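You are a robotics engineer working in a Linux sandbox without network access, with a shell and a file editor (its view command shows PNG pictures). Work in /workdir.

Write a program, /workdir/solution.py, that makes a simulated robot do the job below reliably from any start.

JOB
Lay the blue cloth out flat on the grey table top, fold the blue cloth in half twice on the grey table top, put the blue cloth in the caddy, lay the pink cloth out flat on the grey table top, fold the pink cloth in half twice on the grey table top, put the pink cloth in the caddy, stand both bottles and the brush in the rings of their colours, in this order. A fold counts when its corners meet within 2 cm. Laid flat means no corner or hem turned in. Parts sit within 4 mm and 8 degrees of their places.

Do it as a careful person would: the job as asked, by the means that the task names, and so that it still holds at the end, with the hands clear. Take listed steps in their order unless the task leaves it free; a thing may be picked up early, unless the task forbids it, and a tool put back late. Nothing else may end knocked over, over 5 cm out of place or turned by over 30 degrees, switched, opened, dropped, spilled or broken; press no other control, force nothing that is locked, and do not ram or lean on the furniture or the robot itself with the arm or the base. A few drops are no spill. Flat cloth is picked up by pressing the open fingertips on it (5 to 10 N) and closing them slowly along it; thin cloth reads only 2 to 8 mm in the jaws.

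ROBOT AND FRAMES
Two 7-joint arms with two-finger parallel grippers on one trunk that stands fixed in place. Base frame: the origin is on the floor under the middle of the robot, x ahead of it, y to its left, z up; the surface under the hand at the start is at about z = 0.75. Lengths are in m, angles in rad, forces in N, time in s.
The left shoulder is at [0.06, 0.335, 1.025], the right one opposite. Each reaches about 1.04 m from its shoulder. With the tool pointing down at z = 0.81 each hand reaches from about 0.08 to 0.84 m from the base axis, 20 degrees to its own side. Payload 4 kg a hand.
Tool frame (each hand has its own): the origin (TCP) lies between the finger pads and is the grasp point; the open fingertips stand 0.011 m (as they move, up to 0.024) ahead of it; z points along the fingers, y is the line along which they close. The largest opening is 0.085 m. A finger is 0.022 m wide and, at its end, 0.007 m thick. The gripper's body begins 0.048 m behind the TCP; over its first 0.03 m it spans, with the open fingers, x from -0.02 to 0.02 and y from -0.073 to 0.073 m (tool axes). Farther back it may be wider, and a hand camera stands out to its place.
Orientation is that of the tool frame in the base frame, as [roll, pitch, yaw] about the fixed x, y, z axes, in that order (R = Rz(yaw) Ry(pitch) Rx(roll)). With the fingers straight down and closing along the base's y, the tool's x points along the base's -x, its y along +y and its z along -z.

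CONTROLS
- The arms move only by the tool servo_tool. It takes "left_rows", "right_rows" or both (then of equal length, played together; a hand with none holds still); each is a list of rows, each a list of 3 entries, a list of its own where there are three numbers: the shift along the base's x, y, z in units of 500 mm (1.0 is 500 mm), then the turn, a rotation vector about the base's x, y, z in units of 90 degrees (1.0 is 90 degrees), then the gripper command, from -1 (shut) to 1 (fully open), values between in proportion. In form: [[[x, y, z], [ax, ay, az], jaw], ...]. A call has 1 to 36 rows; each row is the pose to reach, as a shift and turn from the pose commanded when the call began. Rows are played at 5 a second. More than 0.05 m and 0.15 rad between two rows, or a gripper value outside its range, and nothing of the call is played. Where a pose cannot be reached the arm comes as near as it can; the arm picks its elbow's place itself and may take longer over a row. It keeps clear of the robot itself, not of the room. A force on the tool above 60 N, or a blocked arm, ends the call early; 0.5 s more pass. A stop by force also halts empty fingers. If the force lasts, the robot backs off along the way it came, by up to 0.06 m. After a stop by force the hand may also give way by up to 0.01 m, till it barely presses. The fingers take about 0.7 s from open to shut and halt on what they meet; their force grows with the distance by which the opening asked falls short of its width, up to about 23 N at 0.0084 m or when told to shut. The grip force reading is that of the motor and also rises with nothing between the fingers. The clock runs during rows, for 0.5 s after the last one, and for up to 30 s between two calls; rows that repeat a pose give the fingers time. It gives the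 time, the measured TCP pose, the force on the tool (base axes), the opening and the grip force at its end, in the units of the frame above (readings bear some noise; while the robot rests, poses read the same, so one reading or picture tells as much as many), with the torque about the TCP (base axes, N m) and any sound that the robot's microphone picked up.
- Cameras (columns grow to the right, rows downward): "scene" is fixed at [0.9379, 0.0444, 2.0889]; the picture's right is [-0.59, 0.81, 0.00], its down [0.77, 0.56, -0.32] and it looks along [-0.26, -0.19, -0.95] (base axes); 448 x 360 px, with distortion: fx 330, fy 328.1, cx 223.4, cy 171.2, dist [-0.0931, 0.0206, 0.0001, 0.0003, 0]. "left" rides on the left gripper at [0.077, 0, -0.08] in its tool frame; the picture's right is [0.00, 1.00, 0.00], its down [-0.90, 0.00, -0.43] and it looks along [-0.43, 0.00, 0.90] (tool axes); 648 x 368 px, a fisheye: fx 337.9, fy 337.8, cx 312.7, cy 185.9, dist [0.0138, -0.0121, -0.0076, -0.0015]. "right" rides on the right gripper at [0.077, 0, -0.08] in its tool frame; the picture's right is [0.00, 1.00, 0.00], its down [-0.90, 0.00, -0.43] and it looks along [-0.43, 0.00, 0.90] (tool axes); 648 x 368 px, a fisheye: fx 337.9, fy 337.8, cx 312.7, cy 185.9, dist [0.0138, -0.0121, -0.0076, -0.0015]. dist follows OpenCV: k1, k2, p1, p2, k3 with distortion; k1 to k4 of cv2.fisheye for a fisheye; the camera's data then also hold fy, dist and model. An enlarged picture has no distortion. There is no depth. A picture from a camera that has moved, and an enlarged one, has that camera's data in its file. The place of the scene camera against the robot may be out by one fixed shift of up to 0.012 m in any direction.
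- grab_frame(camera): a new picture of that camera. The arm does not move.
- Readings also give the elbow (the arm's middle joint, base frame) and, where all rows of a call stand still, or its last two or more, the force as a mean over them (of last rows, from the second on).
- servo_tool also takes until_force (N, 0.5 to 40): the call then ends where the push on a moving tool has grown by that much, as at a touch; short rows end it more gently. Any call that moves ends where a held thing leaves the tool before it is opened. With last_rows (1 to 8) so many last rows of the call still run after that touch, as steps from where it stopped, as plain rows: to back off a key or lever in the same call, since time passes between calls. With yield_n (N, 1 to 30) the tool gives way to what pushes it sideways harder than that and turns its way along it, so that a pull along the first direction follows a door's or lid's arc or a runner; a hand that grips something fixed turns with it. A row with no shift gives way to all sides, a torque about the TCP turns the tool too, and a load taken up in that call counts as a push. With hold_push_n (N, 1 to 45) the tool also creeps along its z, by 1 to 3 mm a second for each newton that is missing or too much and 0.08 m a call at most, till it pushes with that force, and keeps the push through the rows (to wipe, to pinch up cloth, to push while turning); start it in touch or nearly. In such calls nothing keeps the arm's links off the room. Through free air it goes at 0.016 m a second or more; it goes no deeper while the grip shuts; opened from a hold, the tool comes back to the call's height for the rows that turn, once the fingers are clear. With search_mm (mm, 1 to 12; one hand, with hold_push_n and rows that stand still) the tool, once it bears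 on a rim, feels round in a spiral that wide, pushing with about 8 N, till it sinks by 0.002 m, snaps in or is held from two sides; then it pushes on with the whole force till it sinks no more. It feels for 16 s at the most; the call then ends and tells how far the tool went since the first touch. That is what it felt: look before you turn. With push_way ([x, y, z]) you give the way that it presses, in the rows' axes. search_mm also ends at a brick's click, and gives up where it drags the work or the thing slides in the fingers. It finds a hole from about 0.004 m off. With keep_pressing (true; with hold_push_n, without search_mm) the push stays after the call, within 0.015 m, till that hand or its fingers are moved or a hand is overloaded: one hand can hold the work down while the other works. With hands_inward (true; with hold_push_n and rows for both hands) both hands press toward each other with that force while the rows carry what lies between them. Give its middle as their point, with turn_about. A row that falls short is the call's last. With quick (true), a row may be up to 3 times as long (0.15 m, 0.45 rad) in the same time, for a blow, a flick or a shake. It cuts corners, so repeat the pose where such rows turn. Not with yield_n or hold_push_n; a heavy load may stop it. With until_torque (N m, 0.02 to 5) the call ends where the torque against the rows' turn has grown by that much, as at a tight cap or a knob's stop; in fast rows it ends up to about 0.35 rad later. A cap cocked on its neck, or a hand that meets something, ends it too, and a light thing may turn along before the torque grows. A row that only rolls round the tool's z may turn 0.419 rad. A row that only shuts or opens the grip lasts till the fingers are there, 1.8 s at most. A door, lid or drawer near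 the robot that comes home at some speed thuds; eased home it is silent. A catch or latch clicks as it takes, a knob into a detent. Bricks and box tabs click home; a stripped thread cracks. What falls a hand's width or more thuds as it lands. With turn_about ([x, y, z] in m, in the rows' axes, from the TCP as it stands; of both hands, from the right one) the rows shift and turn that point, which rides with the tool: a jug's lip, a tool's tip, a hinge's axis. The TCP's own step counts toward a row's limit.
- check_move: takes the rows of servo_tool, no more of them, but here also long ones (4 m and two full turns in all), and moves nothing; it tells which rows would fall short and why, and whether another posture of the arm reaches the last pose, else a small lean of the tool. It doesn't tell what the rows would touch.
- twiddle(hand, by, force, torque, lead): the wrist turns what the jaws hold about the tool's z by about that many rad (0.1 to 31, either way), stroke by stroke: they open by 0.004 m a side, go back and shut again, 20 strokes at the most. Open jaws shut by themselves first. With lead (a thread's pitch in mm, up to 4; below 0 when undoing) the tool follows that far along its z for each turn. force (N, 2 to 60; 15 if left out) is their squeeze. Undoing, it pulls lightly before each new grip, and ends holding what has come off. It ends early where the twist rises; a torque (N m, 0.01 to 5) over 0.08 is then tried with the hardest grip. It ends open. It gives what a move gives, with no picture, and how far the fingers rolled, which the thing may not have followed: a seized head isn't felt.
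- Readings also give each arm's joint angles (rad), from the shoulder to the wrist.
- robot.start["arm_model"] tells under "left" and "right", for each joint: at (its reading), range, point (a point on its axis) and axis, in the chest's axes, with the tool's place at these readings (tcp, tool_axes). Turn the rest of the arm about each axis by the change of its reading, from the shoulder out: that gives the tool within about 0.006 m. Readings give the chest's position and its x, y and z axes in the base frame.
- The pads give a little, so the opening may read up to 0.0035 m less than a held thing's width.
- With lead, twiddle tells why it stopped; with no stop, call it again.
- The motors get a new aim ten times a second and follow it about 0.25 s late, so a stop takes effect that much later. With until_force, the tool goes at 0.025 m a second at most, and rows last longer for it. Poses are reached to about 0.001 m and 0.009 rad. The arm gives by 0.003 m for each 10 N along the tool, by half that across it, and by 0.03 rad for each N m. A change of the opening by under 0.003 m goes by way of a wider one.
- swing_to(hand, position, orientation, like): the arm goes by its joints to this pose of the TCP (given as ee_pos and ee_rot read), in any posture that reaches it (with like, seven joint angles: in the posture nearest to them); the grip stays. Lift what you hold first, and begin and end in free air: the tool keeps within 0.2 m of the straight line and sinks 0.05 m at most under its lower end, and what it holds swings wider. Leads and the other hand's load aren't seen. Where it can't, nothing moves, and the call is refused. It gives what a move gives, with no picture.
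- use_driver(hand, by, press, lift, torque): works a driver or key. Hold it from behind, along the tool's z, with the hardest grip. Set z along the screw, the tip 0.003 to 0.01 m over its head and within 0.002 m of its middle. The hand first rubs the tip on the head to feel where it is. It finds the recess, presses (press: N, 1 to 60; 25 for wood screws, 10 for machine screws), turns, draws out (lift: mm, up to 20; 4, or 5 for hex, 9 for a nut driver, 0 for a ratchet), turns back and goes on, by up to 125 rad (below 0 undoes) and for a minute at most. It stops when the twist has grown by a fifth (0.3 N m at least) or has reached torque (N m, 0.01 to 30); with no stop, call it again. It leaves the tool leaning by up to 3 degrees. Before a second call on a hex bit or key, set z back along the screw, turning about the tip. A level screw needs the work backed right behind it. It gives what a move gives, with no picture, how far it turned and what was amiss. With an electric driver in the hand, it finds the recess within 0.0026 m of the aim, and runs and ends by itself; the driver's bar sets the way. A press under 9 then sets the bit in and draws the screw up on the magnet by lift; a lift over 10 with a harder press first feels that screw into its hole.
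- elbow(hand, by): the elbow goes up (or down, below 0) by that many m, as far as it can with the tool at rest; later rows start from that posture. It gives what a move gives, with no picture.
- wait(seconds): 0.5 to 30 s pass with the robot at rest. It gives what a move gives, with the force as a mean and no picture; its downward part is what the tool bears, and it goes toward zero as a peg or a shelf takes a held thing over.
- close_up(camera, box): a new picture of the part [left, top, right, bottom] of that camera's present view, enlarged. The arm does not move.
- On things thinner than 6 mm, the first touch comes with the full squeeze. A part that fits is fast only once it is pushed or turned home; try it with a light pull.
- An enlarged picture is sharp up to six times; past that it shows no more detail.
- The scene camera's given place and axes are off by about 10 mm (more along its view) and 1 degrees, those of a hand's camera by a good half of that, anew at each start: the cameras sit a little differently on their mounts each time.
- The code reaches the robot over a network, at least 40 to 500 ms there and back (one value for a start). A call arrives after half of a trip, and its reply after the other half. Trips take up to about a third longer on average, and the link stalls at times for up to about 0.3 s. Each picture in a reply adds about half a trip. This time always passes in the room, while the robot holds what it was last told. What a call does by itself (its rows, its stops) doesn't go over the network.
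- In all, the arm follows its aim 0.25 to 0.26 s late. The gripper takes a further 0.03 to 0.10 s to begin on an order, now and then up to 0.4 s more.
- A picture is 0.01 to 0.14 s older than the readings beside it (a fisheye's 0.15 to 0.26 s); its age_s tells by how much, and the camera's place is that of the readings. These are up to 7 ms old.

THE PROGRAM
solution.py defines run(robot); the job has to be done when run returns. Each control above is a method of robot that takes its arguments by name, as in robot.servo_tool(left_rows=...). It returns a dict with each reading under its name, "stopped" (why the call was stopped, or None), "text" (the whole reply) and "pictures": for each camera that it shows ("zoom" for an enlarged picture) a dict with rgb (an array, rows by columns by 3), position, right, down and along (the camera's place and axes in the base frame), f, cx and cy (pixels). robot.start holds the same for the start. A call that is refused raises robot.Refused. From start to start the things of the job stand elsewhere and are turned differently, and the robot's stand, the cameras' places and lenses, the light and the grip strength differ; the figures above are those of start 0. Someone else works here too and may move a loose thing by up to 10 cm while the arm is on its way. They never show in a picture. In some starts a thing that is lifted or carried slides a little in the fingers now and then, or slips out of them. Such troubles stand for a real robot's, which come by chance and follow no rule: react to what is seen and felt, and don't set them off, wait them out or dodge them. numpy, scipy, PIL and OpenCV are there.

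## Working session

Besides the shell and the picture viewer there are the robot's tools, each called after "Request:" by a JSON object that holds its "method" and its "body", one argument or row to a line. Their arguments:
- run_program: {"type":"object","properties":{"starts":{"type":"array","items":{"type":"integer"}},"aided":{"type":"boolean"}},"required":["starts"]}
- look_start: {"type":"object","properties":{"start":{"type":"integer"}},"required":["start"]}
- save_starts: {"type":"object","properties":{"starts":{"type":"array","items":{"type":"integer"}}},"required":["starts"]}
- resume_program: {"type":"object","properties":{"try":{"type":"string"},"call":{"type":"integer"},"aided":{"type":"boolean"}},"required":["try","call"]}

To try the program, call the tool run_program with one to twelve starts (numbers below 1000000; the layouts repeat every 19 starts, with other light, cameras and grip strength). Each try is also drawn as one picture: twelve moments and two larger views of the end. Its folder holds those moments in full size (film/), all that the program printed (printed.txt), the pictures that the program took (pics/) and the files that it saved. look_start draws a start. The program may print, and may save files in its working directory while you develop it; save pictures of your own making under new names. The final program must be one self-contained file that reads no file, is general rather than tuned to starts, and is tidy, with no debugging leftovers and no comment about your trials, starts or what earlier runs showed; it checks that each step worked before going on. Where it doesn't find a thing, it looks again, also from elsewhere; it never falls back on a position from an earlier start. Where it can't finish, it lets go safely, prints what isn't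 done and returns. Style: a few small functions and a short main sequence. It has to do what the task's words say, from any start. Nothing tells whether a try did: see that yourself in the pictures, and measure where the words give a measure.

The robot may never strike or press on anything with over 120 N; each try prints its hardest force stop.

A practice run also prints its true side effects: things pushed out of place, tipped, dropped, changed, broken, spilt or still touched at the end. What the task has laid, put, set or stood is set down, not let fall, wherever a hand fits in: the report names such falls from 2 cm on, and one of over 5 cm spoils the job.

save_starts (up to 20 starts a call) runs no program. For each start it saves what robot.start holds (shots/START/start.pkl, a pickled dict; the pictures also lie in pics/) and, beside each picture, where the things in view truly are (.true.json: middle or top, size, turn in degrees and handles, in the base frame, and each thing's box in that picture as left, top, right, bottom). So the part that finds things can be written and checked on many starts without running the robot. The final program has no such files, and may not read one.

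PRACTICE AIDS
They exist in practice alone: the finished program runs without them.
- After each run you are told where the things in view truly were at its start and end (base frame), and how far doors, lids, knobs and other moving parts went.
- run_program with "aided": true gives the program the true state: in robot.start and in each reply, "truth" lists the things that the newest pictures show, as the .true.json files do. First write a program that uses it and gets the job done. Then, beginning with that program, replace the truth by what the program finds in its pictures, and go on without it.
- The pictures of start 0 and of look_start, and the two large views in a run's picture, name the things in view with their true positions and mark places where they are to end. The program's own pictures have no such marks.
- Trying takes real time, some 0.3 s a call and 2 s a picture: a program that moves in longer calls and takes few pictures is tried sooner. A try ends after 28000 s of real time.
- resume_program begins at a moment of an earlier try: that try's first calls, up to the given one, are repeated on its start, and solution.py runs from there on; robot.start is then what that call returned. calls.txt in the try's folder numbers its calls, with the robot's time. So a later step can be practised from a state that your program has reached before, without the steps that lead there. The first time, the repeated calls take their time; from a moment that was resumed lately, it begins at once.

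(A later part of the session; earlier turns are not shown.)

View /workdir/pics/m142.png

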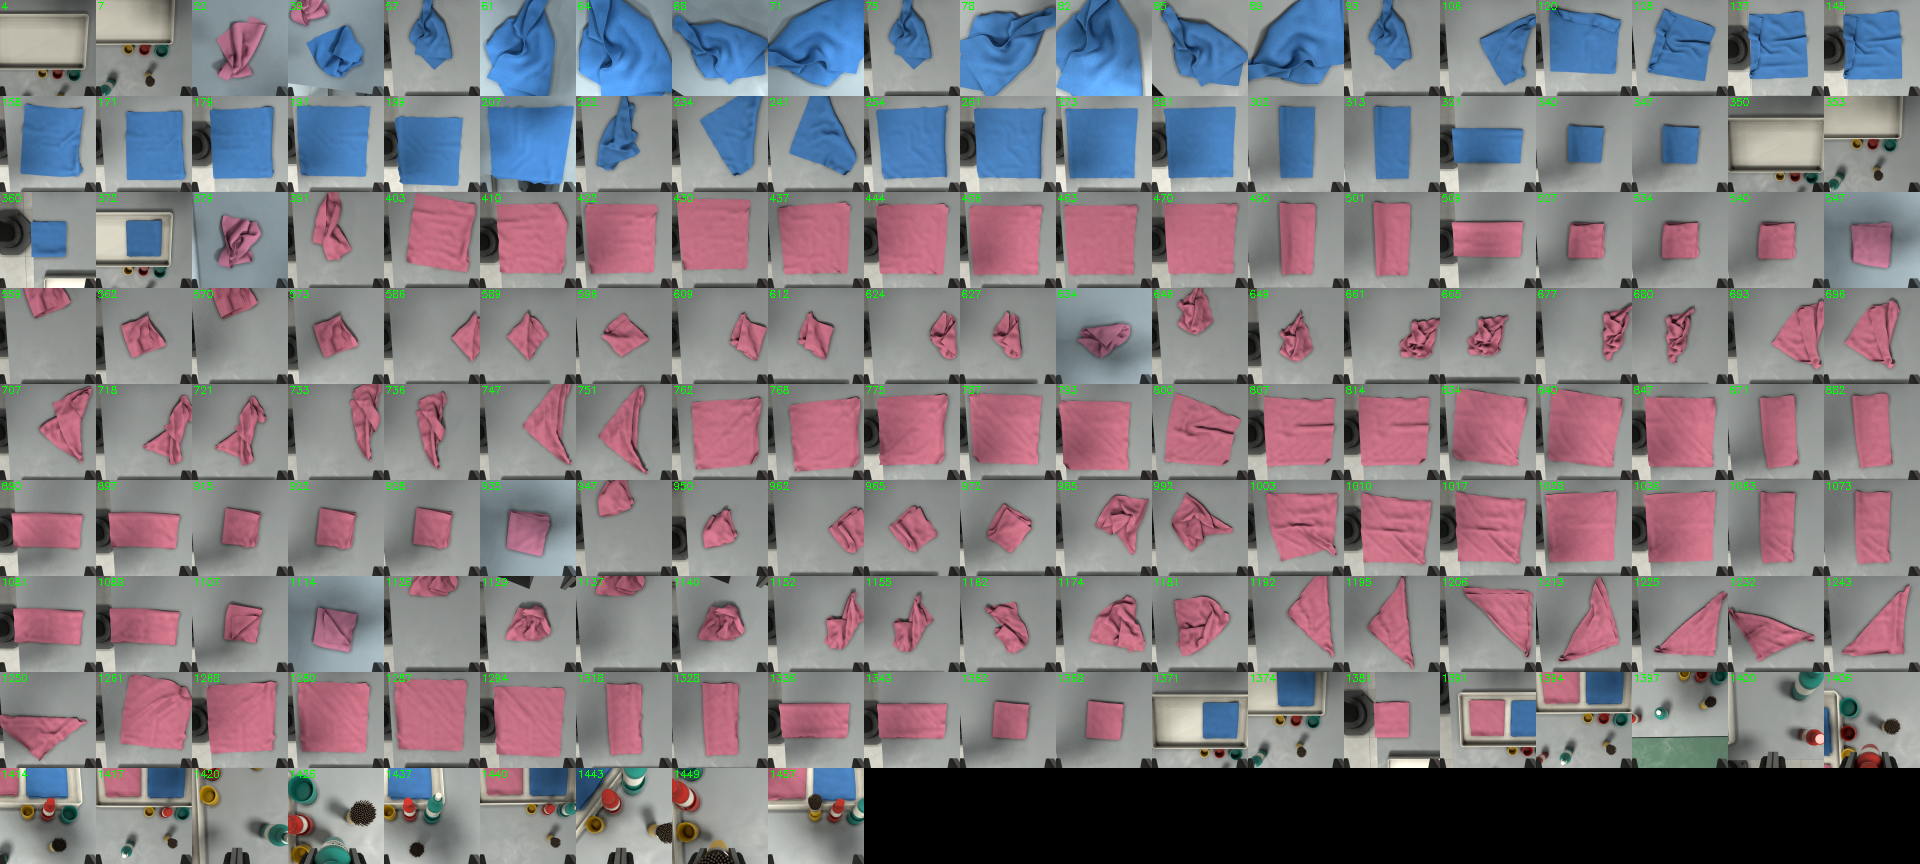

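View /workdir/pics/m140.png

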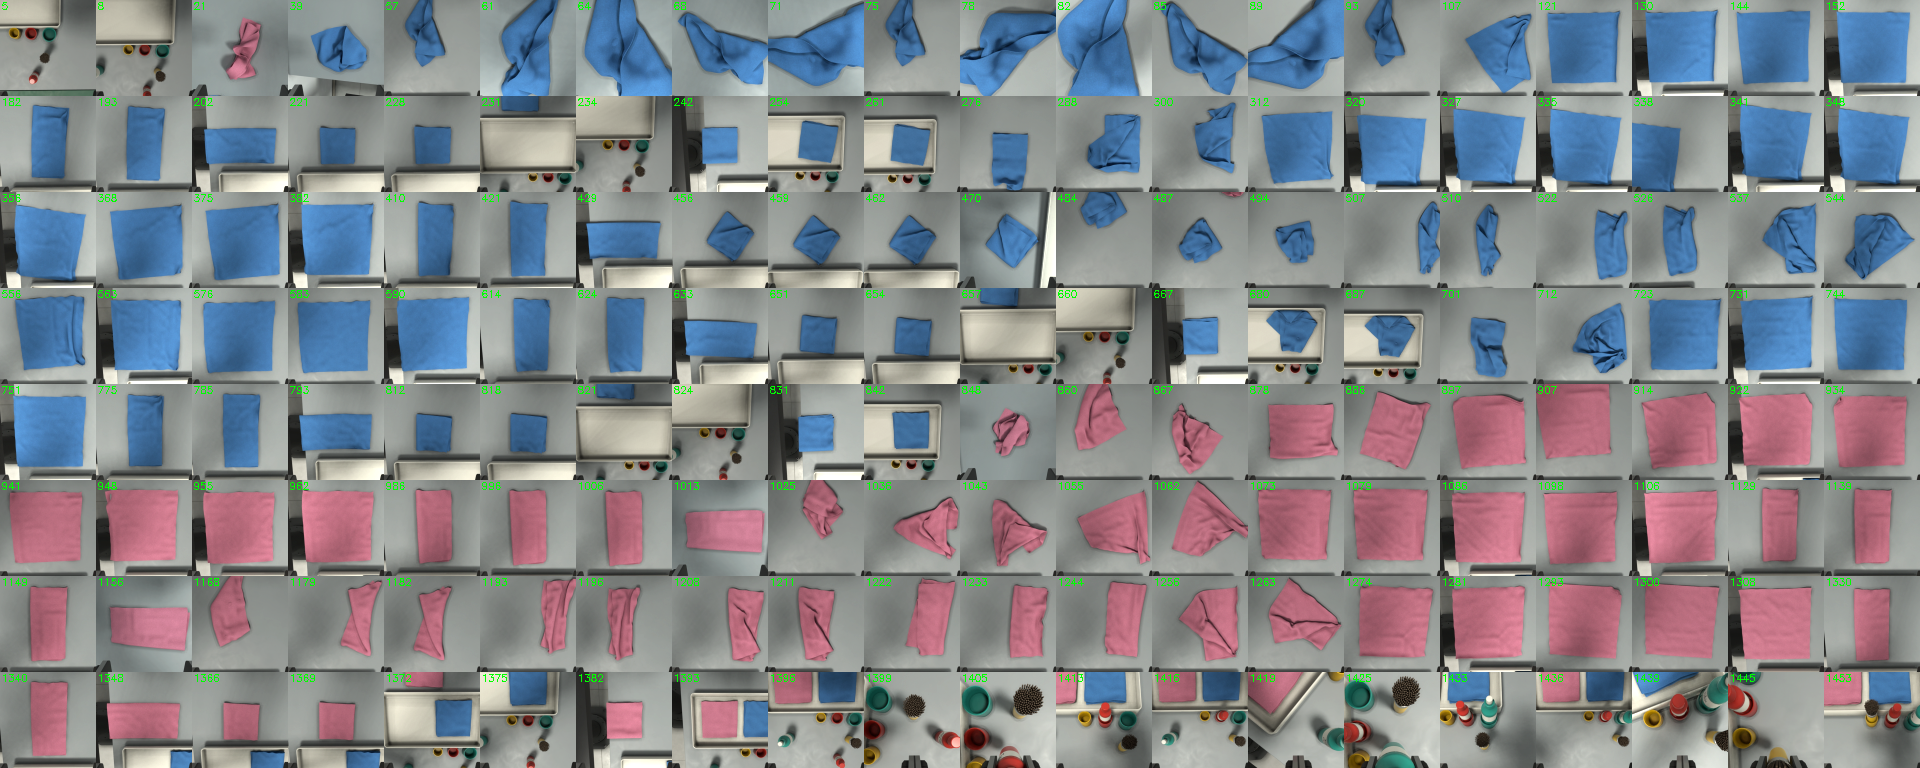

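```bash
cd /workdir; grep -n "#" solution.py | cut -c1-150; grep -n -i "print\|open(\|pickle\|truth\|start [0-9]\|trial" solution.py; python3 -m pyflakes solution.py; python3 -c "import solution"; sed -n '/^def put_away/,$p' solution.py; mkdir -p dev/old/v104; cp dev/[a-m]_*.py dev/old/v104/; cp solution.py dev/old/solution_104.py; diff dev/old/solution_102.py solution.py | grep -c "^[<>]"
```

```text
24:# Side offset and yaw of a resting hand. A high yaw keeps the left elbow in, clear of the wall.
33:# ---------------------------------------------------------------- geometry
109:# ---------------------------------------------------------------- the robot
117:        self.slip = 0.0  # how far the held part has slid down
227:# ---------------------------------------------------------------- cameras
232:# Hue, its tolerance and the least saturation, in OpenCV's units.
331:# ---------------------------------------------------------------- seeing cloth
333:CLOTH = 0.26  # side of a cloth
334:STEP = 0.002  # spacing of the points of an outline
335:NEAR, FAR, RIGHT, LEFT = [3, 0], [2, 1], [0, 1], [2, 3]  # the sides of a box, the left hand's corner first
450:# ---------------------------------------------------------------- handling cloth
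452:ROOM = 0.16  # from the middle of the cloth's place to where the fingers would come too near the caddy
453:PINCH = 0.05  # opening with which a pinch begins
633:# ---------------------------------------------------------------- taking and laying an edge
635:JUT = 0.009  # how far an edge juts over the table's front when it is taken
636:FLAP = 0.021  # an edge swept in over this width stands up between the fingers without doubling over
637:INSET = 0.016  # from a corner to the middle of the fingers
638:HOVER = 0.02  # height at which the fingers let an edge go
639:SCOOP = {"left": 20, "right": 28}  # greatest tilt with which a hand reaches under an edge
735:# ---------------------------------------------------------------- flattening
737:EAR = 0.0055  # a corner that is blunter than this is turned in
911:# ---------------------------------------------------------------- folding and stowing
913:# The share of the way, and the rise, of a folding hand.
1024:# ---------------------------------------------------------------- seeing bottles, brush and rings
1026:# A profile runs from the foot up: height and radius in mm, and whether the piece below is coloured.
1027:# `grip` is the height at which the fingertips take the part, `ring` the place of its ring on the caddy.
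1035:RIM, RING_RIM, FLOOR = 0.04, 0.032, 0.004  # heights on the caddy and its rings
1036:WALL = ((-0.175, -0.093), (0.175, -0.093), (0.175, 0.093), (-0.175, 0.093))  # the corners of the caddy
1037:FIRST_STEPS = np.array([[-0.003, -0.003, -8], [0.006, 0, 0], [0, 0.006, 0], [0, 0, 16]])  # of the search for a spot
1140:# ---------------------------------------------------------------- standing the parts in their rings
1142:LEAN = 18  # of the hand that holds a part, for a longer reach
1143:CLEAR = 0.135  # a height above every part
1144:SLACK = 0.019  # a part that stops less than this above the floor of its ring is past the rim
1332:# ---------------------------------------------------------------- the job
1389:        print(f"Stopped: {trouble}. Not done: {', '.join(to_do)}.")
def put_away(rig, colour, place, front, caddy, along):
    """Fetches a cloth, folds it and puts it in the caddy, beginning again where that goes wrong."""
    for go in range(8):
        fetch(rig, colour, place, caddy)
        for hand in 2 * HANDS:
            if hand not in rig.mount:
                calibrate(rig, hand, middle(see_cloth(rig, colour, place)))
        if fold_and_stow(rig, colour, place, front, caddy, along, 1 + 0.05 * go):
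            return
        lay_down(rig, place)
    raise Unfinished(f"the {colour} cloth is not folded in the caddy")


def let_go_safely(rig):
    """Lowers what a hand still holds till it rests, and lets it go."""
    for hand in holders(rig):
        rig.move({hand: [changed(rig.pose[hand], rise=TABLE + 0.01 - rig.pose[hand][2])]}, until_force=3)
        rig.move({hand: [changed(rig.pose[hand], opening=0.06)] * 3})


def run(robot):
    rig, to_do = Rig(robot), ["blue cloth", "pink cloth", *(part.name for part in PARTS)]
    try:
        caddy = find_caddy(rig, SHOULDER["right"][:2] + [0.55, 0])
        rig.between = max(-0.03, caddy[1] + 0.29)
        front = feel_front(rig)
        place = np.array([max(0.5, front + 0.16), rig.between])
        for colour, along in (("blue", 0.079), ("pink", -0.079)):
            put_away(rig, colour, place, front, caddy, along)
            to_do.pop(0)
        for part in PARTS:
            caddy = stand_part(rig, part, caddy)
            to_do.pop(0)
    except (Unfinished, robot.Refused) as trouble:
        print(f"Stopped: {trouble}. Not done: {', '.join(to_do)}.")
        let_go_safely(rig)
    travel(rig, {})
28
python3.13: No module named pyflakes
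```

Request:
{"method": "run_program", "body": {
  "starts": [148,149,153,154,155,156,157,159,160,163,164,165]
}}

```text
start 148: the program ran to its end; ended at 2119 s after 1035 calls; force stops 0; side effects: none; picture: runs/104_start148/film.png
truly, at the start (base frame, m): blue cloth middle [0.474, 0.431, 0.766], its own corners [[0.477, 0.447, 0.751], [0.496, 0.372, 0.75], [0.45, 0.409, 0.789], [0.534, 0.51, 0.751]], 30% lying open; grey table top top [0.75, 0.05, 0.75], turned 90.0 degrees; caddy top [0.572, -0.215, 0.754], turned -90.0 degrees; pink cloth middle [0.691, 0.318, 0.768], its own corners [[0.622, 0.386, 0.751], [0.639, 0.299, 0.751], [0.805, 0.264, 0.751], [0.788, 0.32, 0.754]], 22% lying open; spray bottle middle [0.649, -0.476, 0.81], turned 154.0 degrees; polish bottle middle [0.476, -0.478, 0.795], turned -168.0 degrees; dusting brush middle [0.59, -0.401, 0.798], turned -4.0 degrees; panel caddy middle [0.572, -0.238, 0.77], turned -90.0 degrees
truly, at the end (base frame, m): blue cloth middle [0.652, -0.205, 0.758], its own corners [[0.59, -0.141, 0.756], [0.588, -0.142, 0.756], [0.593, -0.138, 0.759], [0.593, -0.14, 0.755]], 26% lying open; grey table top top [0.75, 0.05, 0.75], turned 90.0 degrees; caddy top [0.572, -0.216, 0.754], turned -90.0 degrees; pink cloth middle [0.493, -0.203, 0.757], its own corners [[0.43, -0.139, 0.755], [0.435, -0.139, 0.763], [0.426, -0.14, 0.76], [0.431, -0.141, 0.756]], 26% lying open; spray bottle middle [0.71, -0.334, 0.814], turned -175.0 degrees; polish bottle middle [0.647, -0.329, 0.799], turned -170.0 degrees; dusting brush middle [0.589, -0.327, 0.802], turned -5.0 degrees; panel caddy middle [0.572, -0.239, 0.77], turned -90.0 degrees

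start 149: the program ran to its end; ended at 1110 s after 456 calls; force stops 0; side effects: none; picture: runs/104_start149/film.png
truly, at the start (base frame, m): blue cloth middle [0.509, 0.434, 0.771], its own corners [[0.515, 0.445, 0.751], [0.514, 0.364, 0.754], [0.488, 0.458, 0.79], [0.587, 0.515, 0.751]], 27% lying open; grey table top top [0.8, 0.1, 0.75], turned 90.0 degrees; caddy top [0.622, -0.165, 0.754], turned -90.0 degrees; pink cloth middle [0.743, 0.467, 0.765], its own corners [[0.669, 0.495, 0.751], [0.732, 0.445, 0.751], [0.868, 0.434, 0.751], [0.806, 0.519, 0.753]], 26% lying open; spray bottle middle [0.497, -0.366, 0.81], turned -149.0 degrees; polish bottle middle [0.756, -0.383, 0.795], turned 154.0 degrees; dusting brush middle [0.595, -0.387, 0.798], turned 62.0 degrees; panel caddy middle [0.622, -0.188, 0.77], turned -90.0 degrees
truly, at the end (base frame, m): blue cloth middle [0.699, -0.158, 0.757], its own corners [[0.632, -0.096, 0.761], [0.639, -0.094, 0.761], [0.633, -0.096, 0.755], [0.634, -0.098, 0.76]], 27% lying open; grey table top top [0.8, 0.1, 0.75], turned 90.0 degrees; caddy top [0.622, -0.168, 0.754], turned -90.0 degrees; pink cloth middle [0.54, -0.156, 0.757], its own corners [[0.477, -0.094, 0.755], [0.479, -0.092, 0.759], [0.473, -0.094, 0.758], [0.475, -0.097, 0.756]], 26% lying open; spray bottle middle [0.762, -0.288, 0.814], turned -149.0 degrees; polish bottle middle [0.696, -0.283, 0.799], turned 154.0 degrees; dusting brush middle [0.638, -0.28, 0.802], turned 62.0 degrees; panel caddy middle [0.622, -0.191, 0.77], turned -90.0 degrees

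start 153: the program ran to its end; ended at 981 s after 489 calls; force stops 0; side effects: none; picture: runs/104_start153/film.png
truly, at the start (base frame, m): blue cloth middle [0.435, 0.304, 0.766], its own corners [[0.438, 0.297, 0.751], [0.404, 0.204, 0.751], [0.419, 0.311, 0.787], [0.508, 0.367, 0.751]], 28% lying open; grey table top top [0.7, -0.05, 0.75], turned 90.0 degrees; caddy top [0.522, -0.315, 0.754], turned -90.0 degrees; pink cloth middle [0.669, 0.222, 0.769], its own corners [[0.591, 0.275, 0.751], [0.611, 0.179, 0.751], [0.791, 0.217, 0.751], [0.75, 0.266, 0.763]], 22% lying open; spray bottle middle [0.401, -0.499, 0.81], turned -179.0 degrees; polish bottle middle [0.642, -0.571, 0.795], turned -23.0 degrees; dusting brush middle [0.482, -0.511, 0.798], turned -154.0 degrees; panel caddy middle [0.522, -0.338, 0.77], turned -90.0 degrees
truly, at the end (base frame, m): blue cloth middle [0.595, -0.301, 0.757], its own corners [[0.529, -0.237, 0.762], [0.538, -0.236, 0.766], [0.533, -0.238, 0.755], [0.53, -0.24, 0.759]], 27% lying open; grey table top top [0.7, -0.05, 0.75], turned 90.0 degrees; caddy top [0.516, -0.311, 0.754], turned -91.0 degrees; pink cloth middle [0.438, -0.299, 0.757], its own corners [[0.383, -0.234, 0.76], [0.372, -0.235, 0.755], [0.376, -0.236, 0.755], [0.378, -0.234, 0.755]], 27% lying open; spray bottle middle [0.654, -0.429, 0.814], turned -178.0 degrees; polish bottle middle [0.592, -0.425, 0.799], turned -24.0 degrees; dusting brush middle [0.533, -0.423, 0.802], turned -154.0 degrees; panel caddy middle [0.516, -0.334, 0.77], turned -91.0 degrees

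start 154: the program ran to its end; ended at 1565 s after 776 calls; force stops 0; side effects: none; picture: runs/104_start154/film.png
truly, at the start (base frame, m): blue cloth middle [0.361, 0.481, 0.768], its own corners [[0.377, 0.495, 0.751], [0.392, 0.423, 0.761], [0.373, 0.483, 0.801], [0.404, 0.559, 0.751]], 27% lying open; grey table top top [0.65, 0.1, 0.75], turned 90.0 degrees; caddy top [0.472, -0.165, 0.754], turned -90.0 degrees; pink cloth middle [0.599, 0.326, 0.767], its own corners [[0.555, 0.405, 0.751], [0.559, 0.309, 0.751], [0.697, 0.229, 0.751], [0.672, 0.368, 0.757]], 28% lying open; spray bottle middle [0.287, -0.34, 0.81], turned -95.0 degrees; polish bottle middle [0.521, -0.364, 0.795], turned 34.0 degrees; dusting brush middle [0.481, -0.429, 0.798], turned 127.0 degrees; panel caddy middle [0.472, -0.188, 0.77], turned -90.0 degrees
truly, at the end (base frame, m): blue cloth middle [0.546, -0.157, 0.758], its own corners [[0.481, -0.097, 0.756], [0.48, -0.097, 0.757], [0.483, -0.093, 0.762], [0.487, -0.094, 0.755]], 26% lying open; grey table top top [0.65, 0.1, 0.75], turned 90.0 degrees; caddy top [0.471, -0.168, 0.754], turned -89.0 degrees; pink cloth middle [0.389, -0.164, 0.758], its own corners [[0.319, -0.102, 0.758], [0.321, -0.124, 0.759], [0.331, -0.096, 0.755], [0.331, -0.1, 0.761]], 26% lying open; spray bottle middle [0.611, -0.284, 0.814], turned -4.0 degrees; polish bottle middle [0.547, -0.281, 0.799], turned 114.0 degrees; dusting brush middle [0.489, -0.28, 0.802], turned 130.0 degrees; panel caddy middle [0.471, -0.191, 0.77], turned -89.0 degrees

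start 155: the program ran to its end; ended at 1081 s after 538 calls; force stops 0; side effects: none; picture: runs/104_start155/film.png
truly, at the start (base frame, m): blue cloth middle [0.482, 0.331, 0.771], its own corners [[0.494, 0.346, 0.751], [0.488, 0.262, 0.751], [0.444, 0.346, 0.797], [0.564, 0.426, 0.751]], 27% lying open; grey table top top [0.75, 0.05, 0.75], turned 90.0 degrees; caddy top [0.572, -0.215, 0.754], turned -90.0 degrees; pink cloth middle [0.713, 0.381, 0.763], its own corners [[0.659, 0.441, 0.751], [0.67, 0.365, 0.751], [0.8, 0.276, 0.751], [0.736, 0.299, 0.771]], 24% lying open; spray bottle middle [0.405, -0.441, 0.81], turned -8.0 degrees; polish bottle middle [0.62, -0.502, 0.795], turned 30.0 degrees; dusting brush middle [0.481, -0.425, 0.798], turned 63.0 degrees; panel caddy middle [0.572, -0.238, 0.77], turned -90.0 degrees
truly, at the end (base frame, m): blue cloth middle [0.654, -0.198, 0.757], its own corners [[0.584, -0.134, 0.759], [0.584, -0.135, 0.755], [0.599, -0.135, 0.755], [0.602, -0.134, 0.755]], 26% lying open; grey table top top [0.75, 0.05, 0.75], turned 90.0 degrees; caddy top [0.57, -0.207, 0.754], turned -89.0 degrees; pink cloth middle [0.491, -0.196, 0.757], its own corners [[0.426, -0.134, 0.755], [0.43, -0.133, 0.762], [0.424, -0.136, 0.759], [0.426, -0.135, 0.758]], 25% lying open; spray bottle middle [0.71, -0.324, 0.814], turned -9.0 degrees; polish bottle middle [0.648, -0.32, 0.799], turned 29.0 degrees; dusting brush middle [0.588, -0.32, 0.802], turned 62.0 degrees; panel caddy middle [0.57, -0.23, 0.77], turned -89.0 degrees

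start 156: the program ran to its end; ended at 1615 s after 667 calls; force stops 0; side effects: none; picture: runs/104_start156/film.png
truly, at the start (base frame, m): blue cloth middle [0.381, 0.326, 0.77], its own corners [[0.36, 0.314, 0.751], [0.368, 0.228, 0.776], [0.49, 0.365, 0.751], [0.383, 0.41, 0.751]], 30% lying open; grey table top top [0.7, -0.05, 0.75], turned 90.0 degrees; caddy top [0.522, -0.315, 0.754], turned -90.0 degrees; pink cloth middle [0.638, 0.262, 0.768], its own corners [[0.572, 0.316, 0.751], [0.592, 0.23, 0.751], [0.755, 0.203, 0.751], [0.731, 0.292, 0.765]], 25% lying open; spray bottle middle [0.426, -0.55, 0.81], turned -2.0 degrees; polish bottle middle [0.511, -0.525, 0.795], turned -135.0 degrees; dusting brush middle [0.631, -0.524, 0.798], turned -136.0 degrees; panel caddy middle [0.522, -0.338, 0.77], turned -90.0 degrees
truly, at the end (base frame, m): blue cloth middle [0.6, -0.306, 0.758], its own corners [[0.534, -0.245, 0.757], [0.535, -0.246, 0.756], [0.534, -0.245, 0.755], [0.54, -0.243, 0.763]], 26% lying open; grey table top top [0.7, -0.05, 0.75], turned 90.0 degrees; caddy top [0.522, -0.316, 0.754], turned -90.0 degrees; pink cloth middle [0.443, -0.306, 0.758], its own corners [[0.367, -0.248, 0.757], [0.386, -0.245, 0.759], [0.384, -0.245, 0.756], [0.376, -0.248, 0.762]], 26% lying open; spray bottle middle [0.663, -0.433, 0.814], turned -6.0 degrees; polish bottle middle [0.599, -0.43, 0.799], turned -155.0 degrees; dusting brush middle [0.539, -0.428, 0.802], turned 174.0 degrees; panel caddy middle [0.522, -0.34, 0.77], turned -90.0 degrees

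start 157: the program ran to its end; ended at 1054 s after 514 calls; force stops 0; side effects: none; picture: runs/104_start157/film.png
truly, at the start (base frame, m): blue cloth middle [0.425, 0.339, 0.772], its own corners [[0.422, 0.344, 0.751], [0.38, 0.241, 0.751], [0.364, 0.308, 0.775], [0.488, 0.398, 0.751]], 26% lying open; grey table top top [0.7, 0.05, 0.75], turned 90.0 degrees; caddy top [0.522, -0.215, 0.754], turned -90.0 degrees; pink cloth middle [0.648, 0.31, 0.765], its own corners [[0.597, 0.372, 0.751], [0.613, 0.289, 0.751], [0.729, 0.2, 0.751], [0.736, 0.335, 0.757]], 29% lying open; spray bottle middle [0.369, -0.431, 0.81], turned 168.0 degrees; polish bottle middle [0.559, -0.424, 0.795], turned 92.0 degrees; dusting brush middle [0.443, -0.436, 0.798], turned -8.0 degrees; panel caddy middle [0.522, -0.238, 0.77], turned -90.0 degrees
truly, at the end (base frame, m): blue cloth middle [0.598, -0.209, 0.757], its own corners [[0.534, -0.146, 0.756], [0.531, -0.153, 0.76], [0.53, -0.15, 0.761], [0.539, -0.15, 0.761]], 27% lying open; grey table top top [0.7, 0.05, 0.75], turned 90.0 degrees; caddy top [0.521, -0.219, 0.754], turned -90.0 degrees; pink cloth middle [0.441, -0.212, 0.757], its own corners [[0.379, -0.146, 0.755], [0.374, -0.157, 0.756], [0.377, -0.146, 0.757], [0.381, -0.147, 0.76]], 25% lying open; spray bottle middle [0.662, -0.337, 0.814], turned 149.0 degrees; polish bottle middle [0.599, -0.331, 0.799], turned 93.0 degrees; dusting brush middle [0.538, -0.331, 0.802], turned -8.0 degrees; panel caddy middle [0.522, -0.242, 0.77], turned -90.0 degrees

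start 159: the program ran to its end; ended at 2239 s after 1015 calls; force stops 0; side effects: none; picture: runs/104_start159/film.png
truly, at the start (base frame, m): blue cloth middle [0.349, 0.467, 0.768], its own corners [[0.352, 0.482, 0.751], [0.349, 0.39, 0.751], [0.322, 0.464, 0.79], [0.407, 0.59, 0.751]], 30% lying open; grey table top top [0.65, 0.1, 0.75], turned 90.0 degrees; caddy top [0.472, -0.165, 0.754], turned -90.0 degrees; pink cloth middle [0.603, 0.379, 0.769], its own corners [[0.514, 0.423, 0.751], [0.571, 0.344, 0.751], [0.729, 0.384, 0.751], [0.641, 0.408, 0.769]], 20% lying open; spray bottle middle [0.37, -0.355, 0.81], turned -87.0 degrees; polish bottle middle [0.556, -0.435, 0.795], turned -174.0 degrees; dusting brush middle [0.598, -0.361, 0.798], turned 16.0 degrees; panel caddy middle [0.472, -0.188, 0.77], turned -90.0 degrees
truly, at the end (base frame, m): blue cloth middle [0.55, -0.16, 0.758], its own corners [[0.492, -0.098, 0.759], [0.482, -0.097, 0.759], [0.48, -0.099, 0.757], [0.489, -0.1, 0.759]], 26% lying open; grey table top top [0.65, 0.1, 0.75], turned 90.0 degrees; caddy top [0.472, -0.169, 0.754], turned -91.0 degrees; pink cloth middle [0.391, -0.163, 0.759], its own corners [[0.325, -0.093, 0.755], [0.326, -0.11, 0.755], [0.331, -0.102, 0.76], [0.323, -0.105, 0.759]], 26% lying open; spray bottle middle [0.612, -0.29, 0.814], turned -127.0 degrees; polish bottle middle [0.547, -0.284, 0.799], turned 176.0 degrees; dusting brush middle [0.49, -0.28, 0.802], turned -54.0 degrees; panel caddy middle [0.472, -0.192, 0.77], turned -91.0 degrees

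start 160: the program ran to its end; ended at 1695 s after 793 calls; force stops 0; side effects: none; picture: runs/104_start160/film.png
truly, at the start (base frame, m): blue cloth middle [0.363, 0.306, 0.767], its own corners [[0.393, 0.299, 0.751], [0.368, 0.232, 0.751], [0.343, 0.324, 0.782], [0.433, 0.421, 0.751]], 29% lying open; grey table top top [0.7, 0.0, 0.75], turned 90.0 degrees; caddy top [0.522, -0.265, 0.754], turned -90.0 degrees; pink cloth middle [0.664, 0.29, 0.766], its own corners [[0.612, 0.369, 0.751], [0.613, 0.274, 0.751], [0.763, 0.219, 0.751], [0.749, 0.304, 0.755]], 25% lying open; spray bottle middle [0.481, -0.472, 0.81], turned -4.0 degrees; polish bottle middle [0.413, -0.526, 0.795], turned -159.0 degrees; dusting brush middle [0.355, -0.466, 0.798], turned -165.0 degrees; panel caddy middle [0.522, -0.288, 0.77], turned -90.0 degrees
truly, at the end (base frame, m): blue cloth middle [0.604, -0.253, 0.758], its own corners [[0.539, -0.191, 0.757], [0.54, -0.193, 0.756], [0.54, -0.19, 0.755], [0.547, -0.187, 0.759]], 25% lying open; grey table top top [0.7, 0.0, 0.75], turned 90.0 degrees; caddy top [0.522, -0.265, 0.754], turned -90.0 degrees; pink cloth middle [0.442, -0.254, 0.757], its own corners [[0.377, -0.193, 0.755], [0.382, -0.189, 0.762], [0.375, -0.191, 0.76], [0.374, -0.202, 0.758]], 25% lying open; spray bottle middle [0.663, -0.381, 0.814], turned -4.0 degrees; polish bottle middle [0.599, -0.378, 0.799], turned 111.0 degrees; dusting brush middle [0.539, -0.376, 0.802], turned -172.0 degrees; panel caddy middle [0.522, -0.288, 0.77], turned -90.0 degrees

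start 163: the program ran to its end; ended at 2005 s after 979 calls; force stops 0; side effects: none; picture: runs/104_start163/film.png
truly, at the start (base frame, m): blue cloth middle [0.436, 0.144, 0.766], its own corners [[0.45, 0.117, 0.751], [0.409, 0.06, 0.751], [0.415, 0.149, 0.78], [0.508, 0.253, 0.751]], 31% lying open; grey table top top [0.7, -0.1, 0.75], turned 90.0 degrees; caddy top [0.522, -0.365, 0.754], turned -90.0 degrees; pink cloth middle [0.685, 0.169, 0.765], its own corners [[0.606, 0.187, 0.751], [0.673, 0.145, 0.751], [0.807, 0.158, 0.751], [0.749, 0.232, 0.756]], 26% lying open; spray bottle middle [0.375, -0.606, 0.81], turned 175.0 degrees; polish bottle middle [0.55, -0.559, 0.795], turned 77.0 degrees; dusting brush middle [0.482, -0.604, 0.798], turned -145.0 degrees; panel caddy middle [0.522, -0.388, 0.77], turned -90.0 degrees
truly, at the end (base frame, m): blue cloth middle [0.61, -0.349, 0.758], its own corners [[0.54, -0.286, 0.757], [0.555, -0.286, 0.755], [0.554, -0.287, 0.755], [0.54, -0.285, 0.756]], 27% lying open; grey table top top [0.7, -0.1, 0.75], turned 90.0 degrees; caddy top [0.523, -0.362, 0.754], turned -90.0 degrees; pink cloth middle [0.445, -0.349, 0.757], its own corners [[0.38, -0.286, 0.755], [0.384, -0.289, 0.757], [0.387, -0.287, 0.763], [0.381, -0.285, 0.755]], 26% lying open; spray bottle middle [0.664, -0.479, 0.814], turned 176.0 degrees; polish bottle middle [0.598, -0.477, 0.799], turned 179.0 degrees; dusting brush middle [0.54, -0.474, 0.802], turned -144.0 degrees; panel caddy middle [0.523, -0.385, 0.77], turned -90.0 degrees

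start 164: the program ran to its end; ended at 1265 s after 627 calls; force stops 0; side effects: none; picture: runs/104_start164/film.png
truly, at the start (base frame, m): blue cloth middle [0.494, 0.225, 0.766], its own corners [[0.466, 0.212, 0.751], [0.455, 0.112, 0.751], [0.448, 0.202, 0.794], [0.558, 0.312, 0.751]], 32% lying open; grey table top top [0.75, -0.05, 0.75], turned 90.0 degrees; caddy top [0.572, -0.315, 0.754], turned -90.0 degrees; pink cloth middle [0.708, 0.279, 0.768], its own corners [[0.647, 0.353, 0.751], [0.68, 0.269, 0.751], [0.81, 0.208, 0.751], [0.798, 0.308, 0.764]], 24% lying open; spray bottle middle [0.559, -0.604, 0.81], turned 22.0 degrees; polish bottle middle [0.469, -0.5, 0.795], turned -107.0 degrees; dusting brush middle [0.648, -0.564, 0.798], turned -93.0 degrees; panel caddy middle [0.572, -0.338, 0.77], turned -90.0 degrees
truly, at the end (base frame, m): blue cloth middle [0.649, -0.307, 0.757], its own corners [[0.59, -0.241, 0.761], [0.583, -0.245, 0.756], [0.585, -0.246, 0.756], [0.586, -0.243, 0.755]], 26% lying open; grey table top top [0.75, -0.05, 0.75], turned 90.0 degrees; caddy top [0.572, -0.317, 0.754], turned -90.0 degrees; pink cloth middle [0.487, -0.309, 0.758], its own corners [[0.425, -0.246, 0.757], [0.419, -0.257, 0.755], [0.419, -0.246, 0.762], [0.427, -0.252, 0.762]], 27% lying open; spray bottle middle [0.712, -0.434, 0.814], turned 21.0 degrees; polish bottle middle [0.649, -0.43, 0.799], turned -107.0 degrees; dusting brush middle [0.589, -0.429, 0.802], turned -94.0 degrees; panel caddy middle [0.572, -0.34, 0.77], turned -90.0 degrees

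start 165: the program ran to its end; ended at 2091 s after 877 calls; force stops 0; side effects: none; picture: runs/104_start165/film.png
truly, at the start (base frame, m): blue cloth middle [0.476, 0.299, 0.767], its own corners [[0.493, 0.292, 0.751], [0.496, 0.231, 0.761], [0.484, 0.321, 0.793], [0.534, 0.4, 0.751]], 30% lying open; grey table top top [0.75, -0.05, 0.75], turned 90.0 degrees; caddy top [0.572, -0.315, 0.754], turned -90.0 degrees; pink cloth middle [0.689, 0.228, 0.768], its own corners [[0.626, 0.283, 0.751], [0.633, 0.202, 0.751], [0.796, 0.16, 0.751], [0.787, 0.243, 0.755]], 24% lying open; spray bottle middle [0.544, -0.591, 0.81], turned 100.0 degrees; polish bottle middle [0.68, -0.577, 0.795], turned -113.0 degrees; dusting brush middle [0.589, -0.516, 0.798], turned 131.0 degrees; panel caddy middle [0.572, -0.338, 0.77], turned -90.0 degrees
truly, at the end (base frame, m): blue cloth middle [0.651, -0.307, 0.757], its own corners [[0.588, -0.244, 0.761], [0.589, -0.244, 0.755], [0.589, -0.245, 0.756], [0.587, -0.242, 0.756]], 27% lying open; grey table top top [0.75, -0.05, 0.75], turned 90.0 degrees; caddy top [0.572, -0.317, 0.754], turned -90.0 degrees; pink cloth middle [0.495, -0.307, 0.757], its own corners [[0.441, -0.244, 0.756], [0.424, -0.244, 0.755], [0.423, -0.244, 0.757], [0.441, -0.243, 0.755]], 28% lying open; spray bottle middle [0.712, -0.436, 0.814], turned 90.0 degrees; polish bottle middle [0.648, -0.43, 0.799], turned -114.0 degrees; dusting brush middle [0.589, -0.429, 0.802], turned 131.0 degrees; panel caddy middle [0.572, -0.341, 0.77], turned -90.0 degrees
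```

```bash
cd /workdir && cmp solution.py dev/old/solution_104.py && echo same; wc solution.py; ls runs | grep ^104; cat runs/104_start154/printed.txt | head -60
```

```text
same
 1391  8830 67506 solution.py
104_start148
104_start149
104_start153
104_start154
104_start155
104_start156
104_start157
104_start159
104_start160
104_start163
104_start164
104_start165
```

View /workdir/runs/104_start154/film.png

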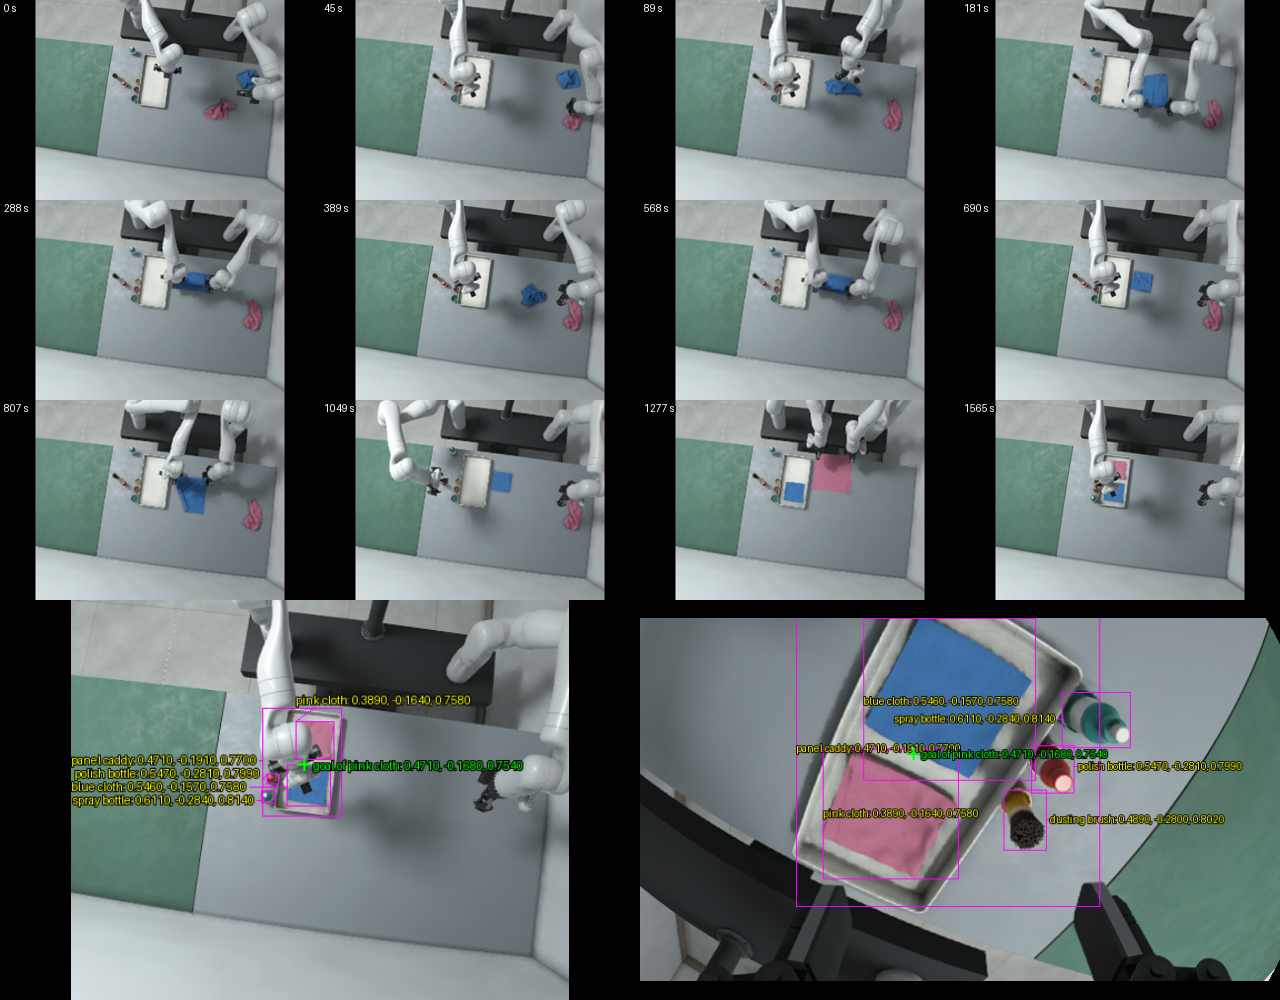

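```bash
cd /workdir && cat dev/pm2.py; cat dev/pm.py; ls runs/104_start154; ls runs/104_start154/pics | wc -l; for d in runs/104_*; do echo $d $(cat $d/printed.txt | wc -l) $(ls $d/pics/*.png | wc -l); done; sed -n 1,40p runs/104_start148/calls.txt
```

```text
import sys,cv2,glob,os,numpy as np
r,s,cols,n=sys.argv[1],sys.argv[2],int(sys.argv[3]),int(sys.argv[4])
fs=sorted((int(os.path.basename(f).split('_')[0]),f) for f in glob.glob(f'/workdir/runs/{r}_start{s}/pics/*zoom.png'))
ims=[]
for k,f in fs:
    m=cv2.imread(f); H=m.shape[0]; m=cv2.resize(m[int(.15*H):int(.85*H),int(.15*H):int(.85*H)],(n,n),interpolation=cv2.INTER_AREA)
    m=cv2.convertScaleAbs(m,alpha=min(2,135/m.mean())); cv2.putText(m,str(k),(1,9),0,0.33,(0,255,0),1); ims.append(m)
ims+=[ims[0]*0]*(-len(ims)%cols)
cv2.imwrite(f'/workdir/pics/m{s}.png',np.vstack([np.hstack(ims[i:i+cols]) for i in range(0,len(ims),cols)])); print(len(fs))
import sys,cv2,glob,os,numpy as np
# p.py run start cols px from to [step]  : montage of the program's own pictures
r,s,cols,n,a,b=sys.argv[1],sys.argv[2],*map(int,sys.argv[3:7])
fs=sorted((int(os.path.basename(f).split('_')[0]),f) for f in glob.glob(f'/workdir/runs/{r}_start{s}/pics/*.png'))
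fs=[(k,f) for k,f in fs if a<=k<=b and (len(sys.argv)<8 or sys.argv[7] in f)]
ims=[]
for k,f in fs:
    m=cv2.imread(f); m=cv2.resize(m,(n,n),interpolation=cv2.INTER_AREA)
    m=cv2.convertScaleAbs(m,alpha=min(2,135/m.mean())); cv2.putText(m,str(k),(3,14),0,0.5,(0,255,0),1); ims.append(m)
ims+=[ims[0]*0]*(-len(ims)%cols)
cv2.imwrite('/workdir/pics/m.png',np.vstack([np.hstack(ims[i:i+cols]) for i in range(0,len(ims),cols)]))
print(len(fs))
calls.txt
film
film.png
pics
printed.txt
solution.py
308
runs/104_start148 0 190
runs/104_start149 0 96
runs/104_start153 0 97
runs/104_start154 0 154
runs/104_start155 0 103
runs/104_start156 0 126
runs/104_start157 0 101
runs/104_start159 0 187
runs/104_start160 0 142
runs/104_start163 0 187
runs/104_start164 0 120
runs/104_start165 0 163
1 2.4 s servo_tool
2 3.4 s wait
3 3.5 s close_up
4 5.0 s servo_tool
5 6.0 s wait
6 6.1 s close_up
7 9.6 s servo_tool
8 16.5 s servo_tool
9 19.1 s servo_tool
10 20.0 s servo_tool
11 23.2 s servo_tool
12 23.3 s grab_frame
13 23.4 s grab_frame
14 24.3 s elbow
15 26.3 s servo_tool
16 27.3 s wait
17 27.4 s close_up
18 28.6 s elbow
19 30.4 s servo_tool
20 31.7 s servo_tool
21 39.7 s servo_tool
22 41.2 s servo_tool
23 44.3 s servo_tool
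24 47.3 s servo_tool
25 50.1 s servo_tool
26 52.2 s servo_tool
27 52.3 s grab_frame
28 53.2 s elbow
29 55.3 s servo_tool
30 56.3 s wait
31 56.4 s close_up
32 57.3 s elbow
33 59.5 s servo_tool
34 60.9 s servo_tool
35 69.4 s servo_tool
36 70.4 s servo_tool
37 72.1 s servo_tool
38 76.0 s servo_tool
39 79.3 s servo_tool
40 82.1 s servo_tool
```

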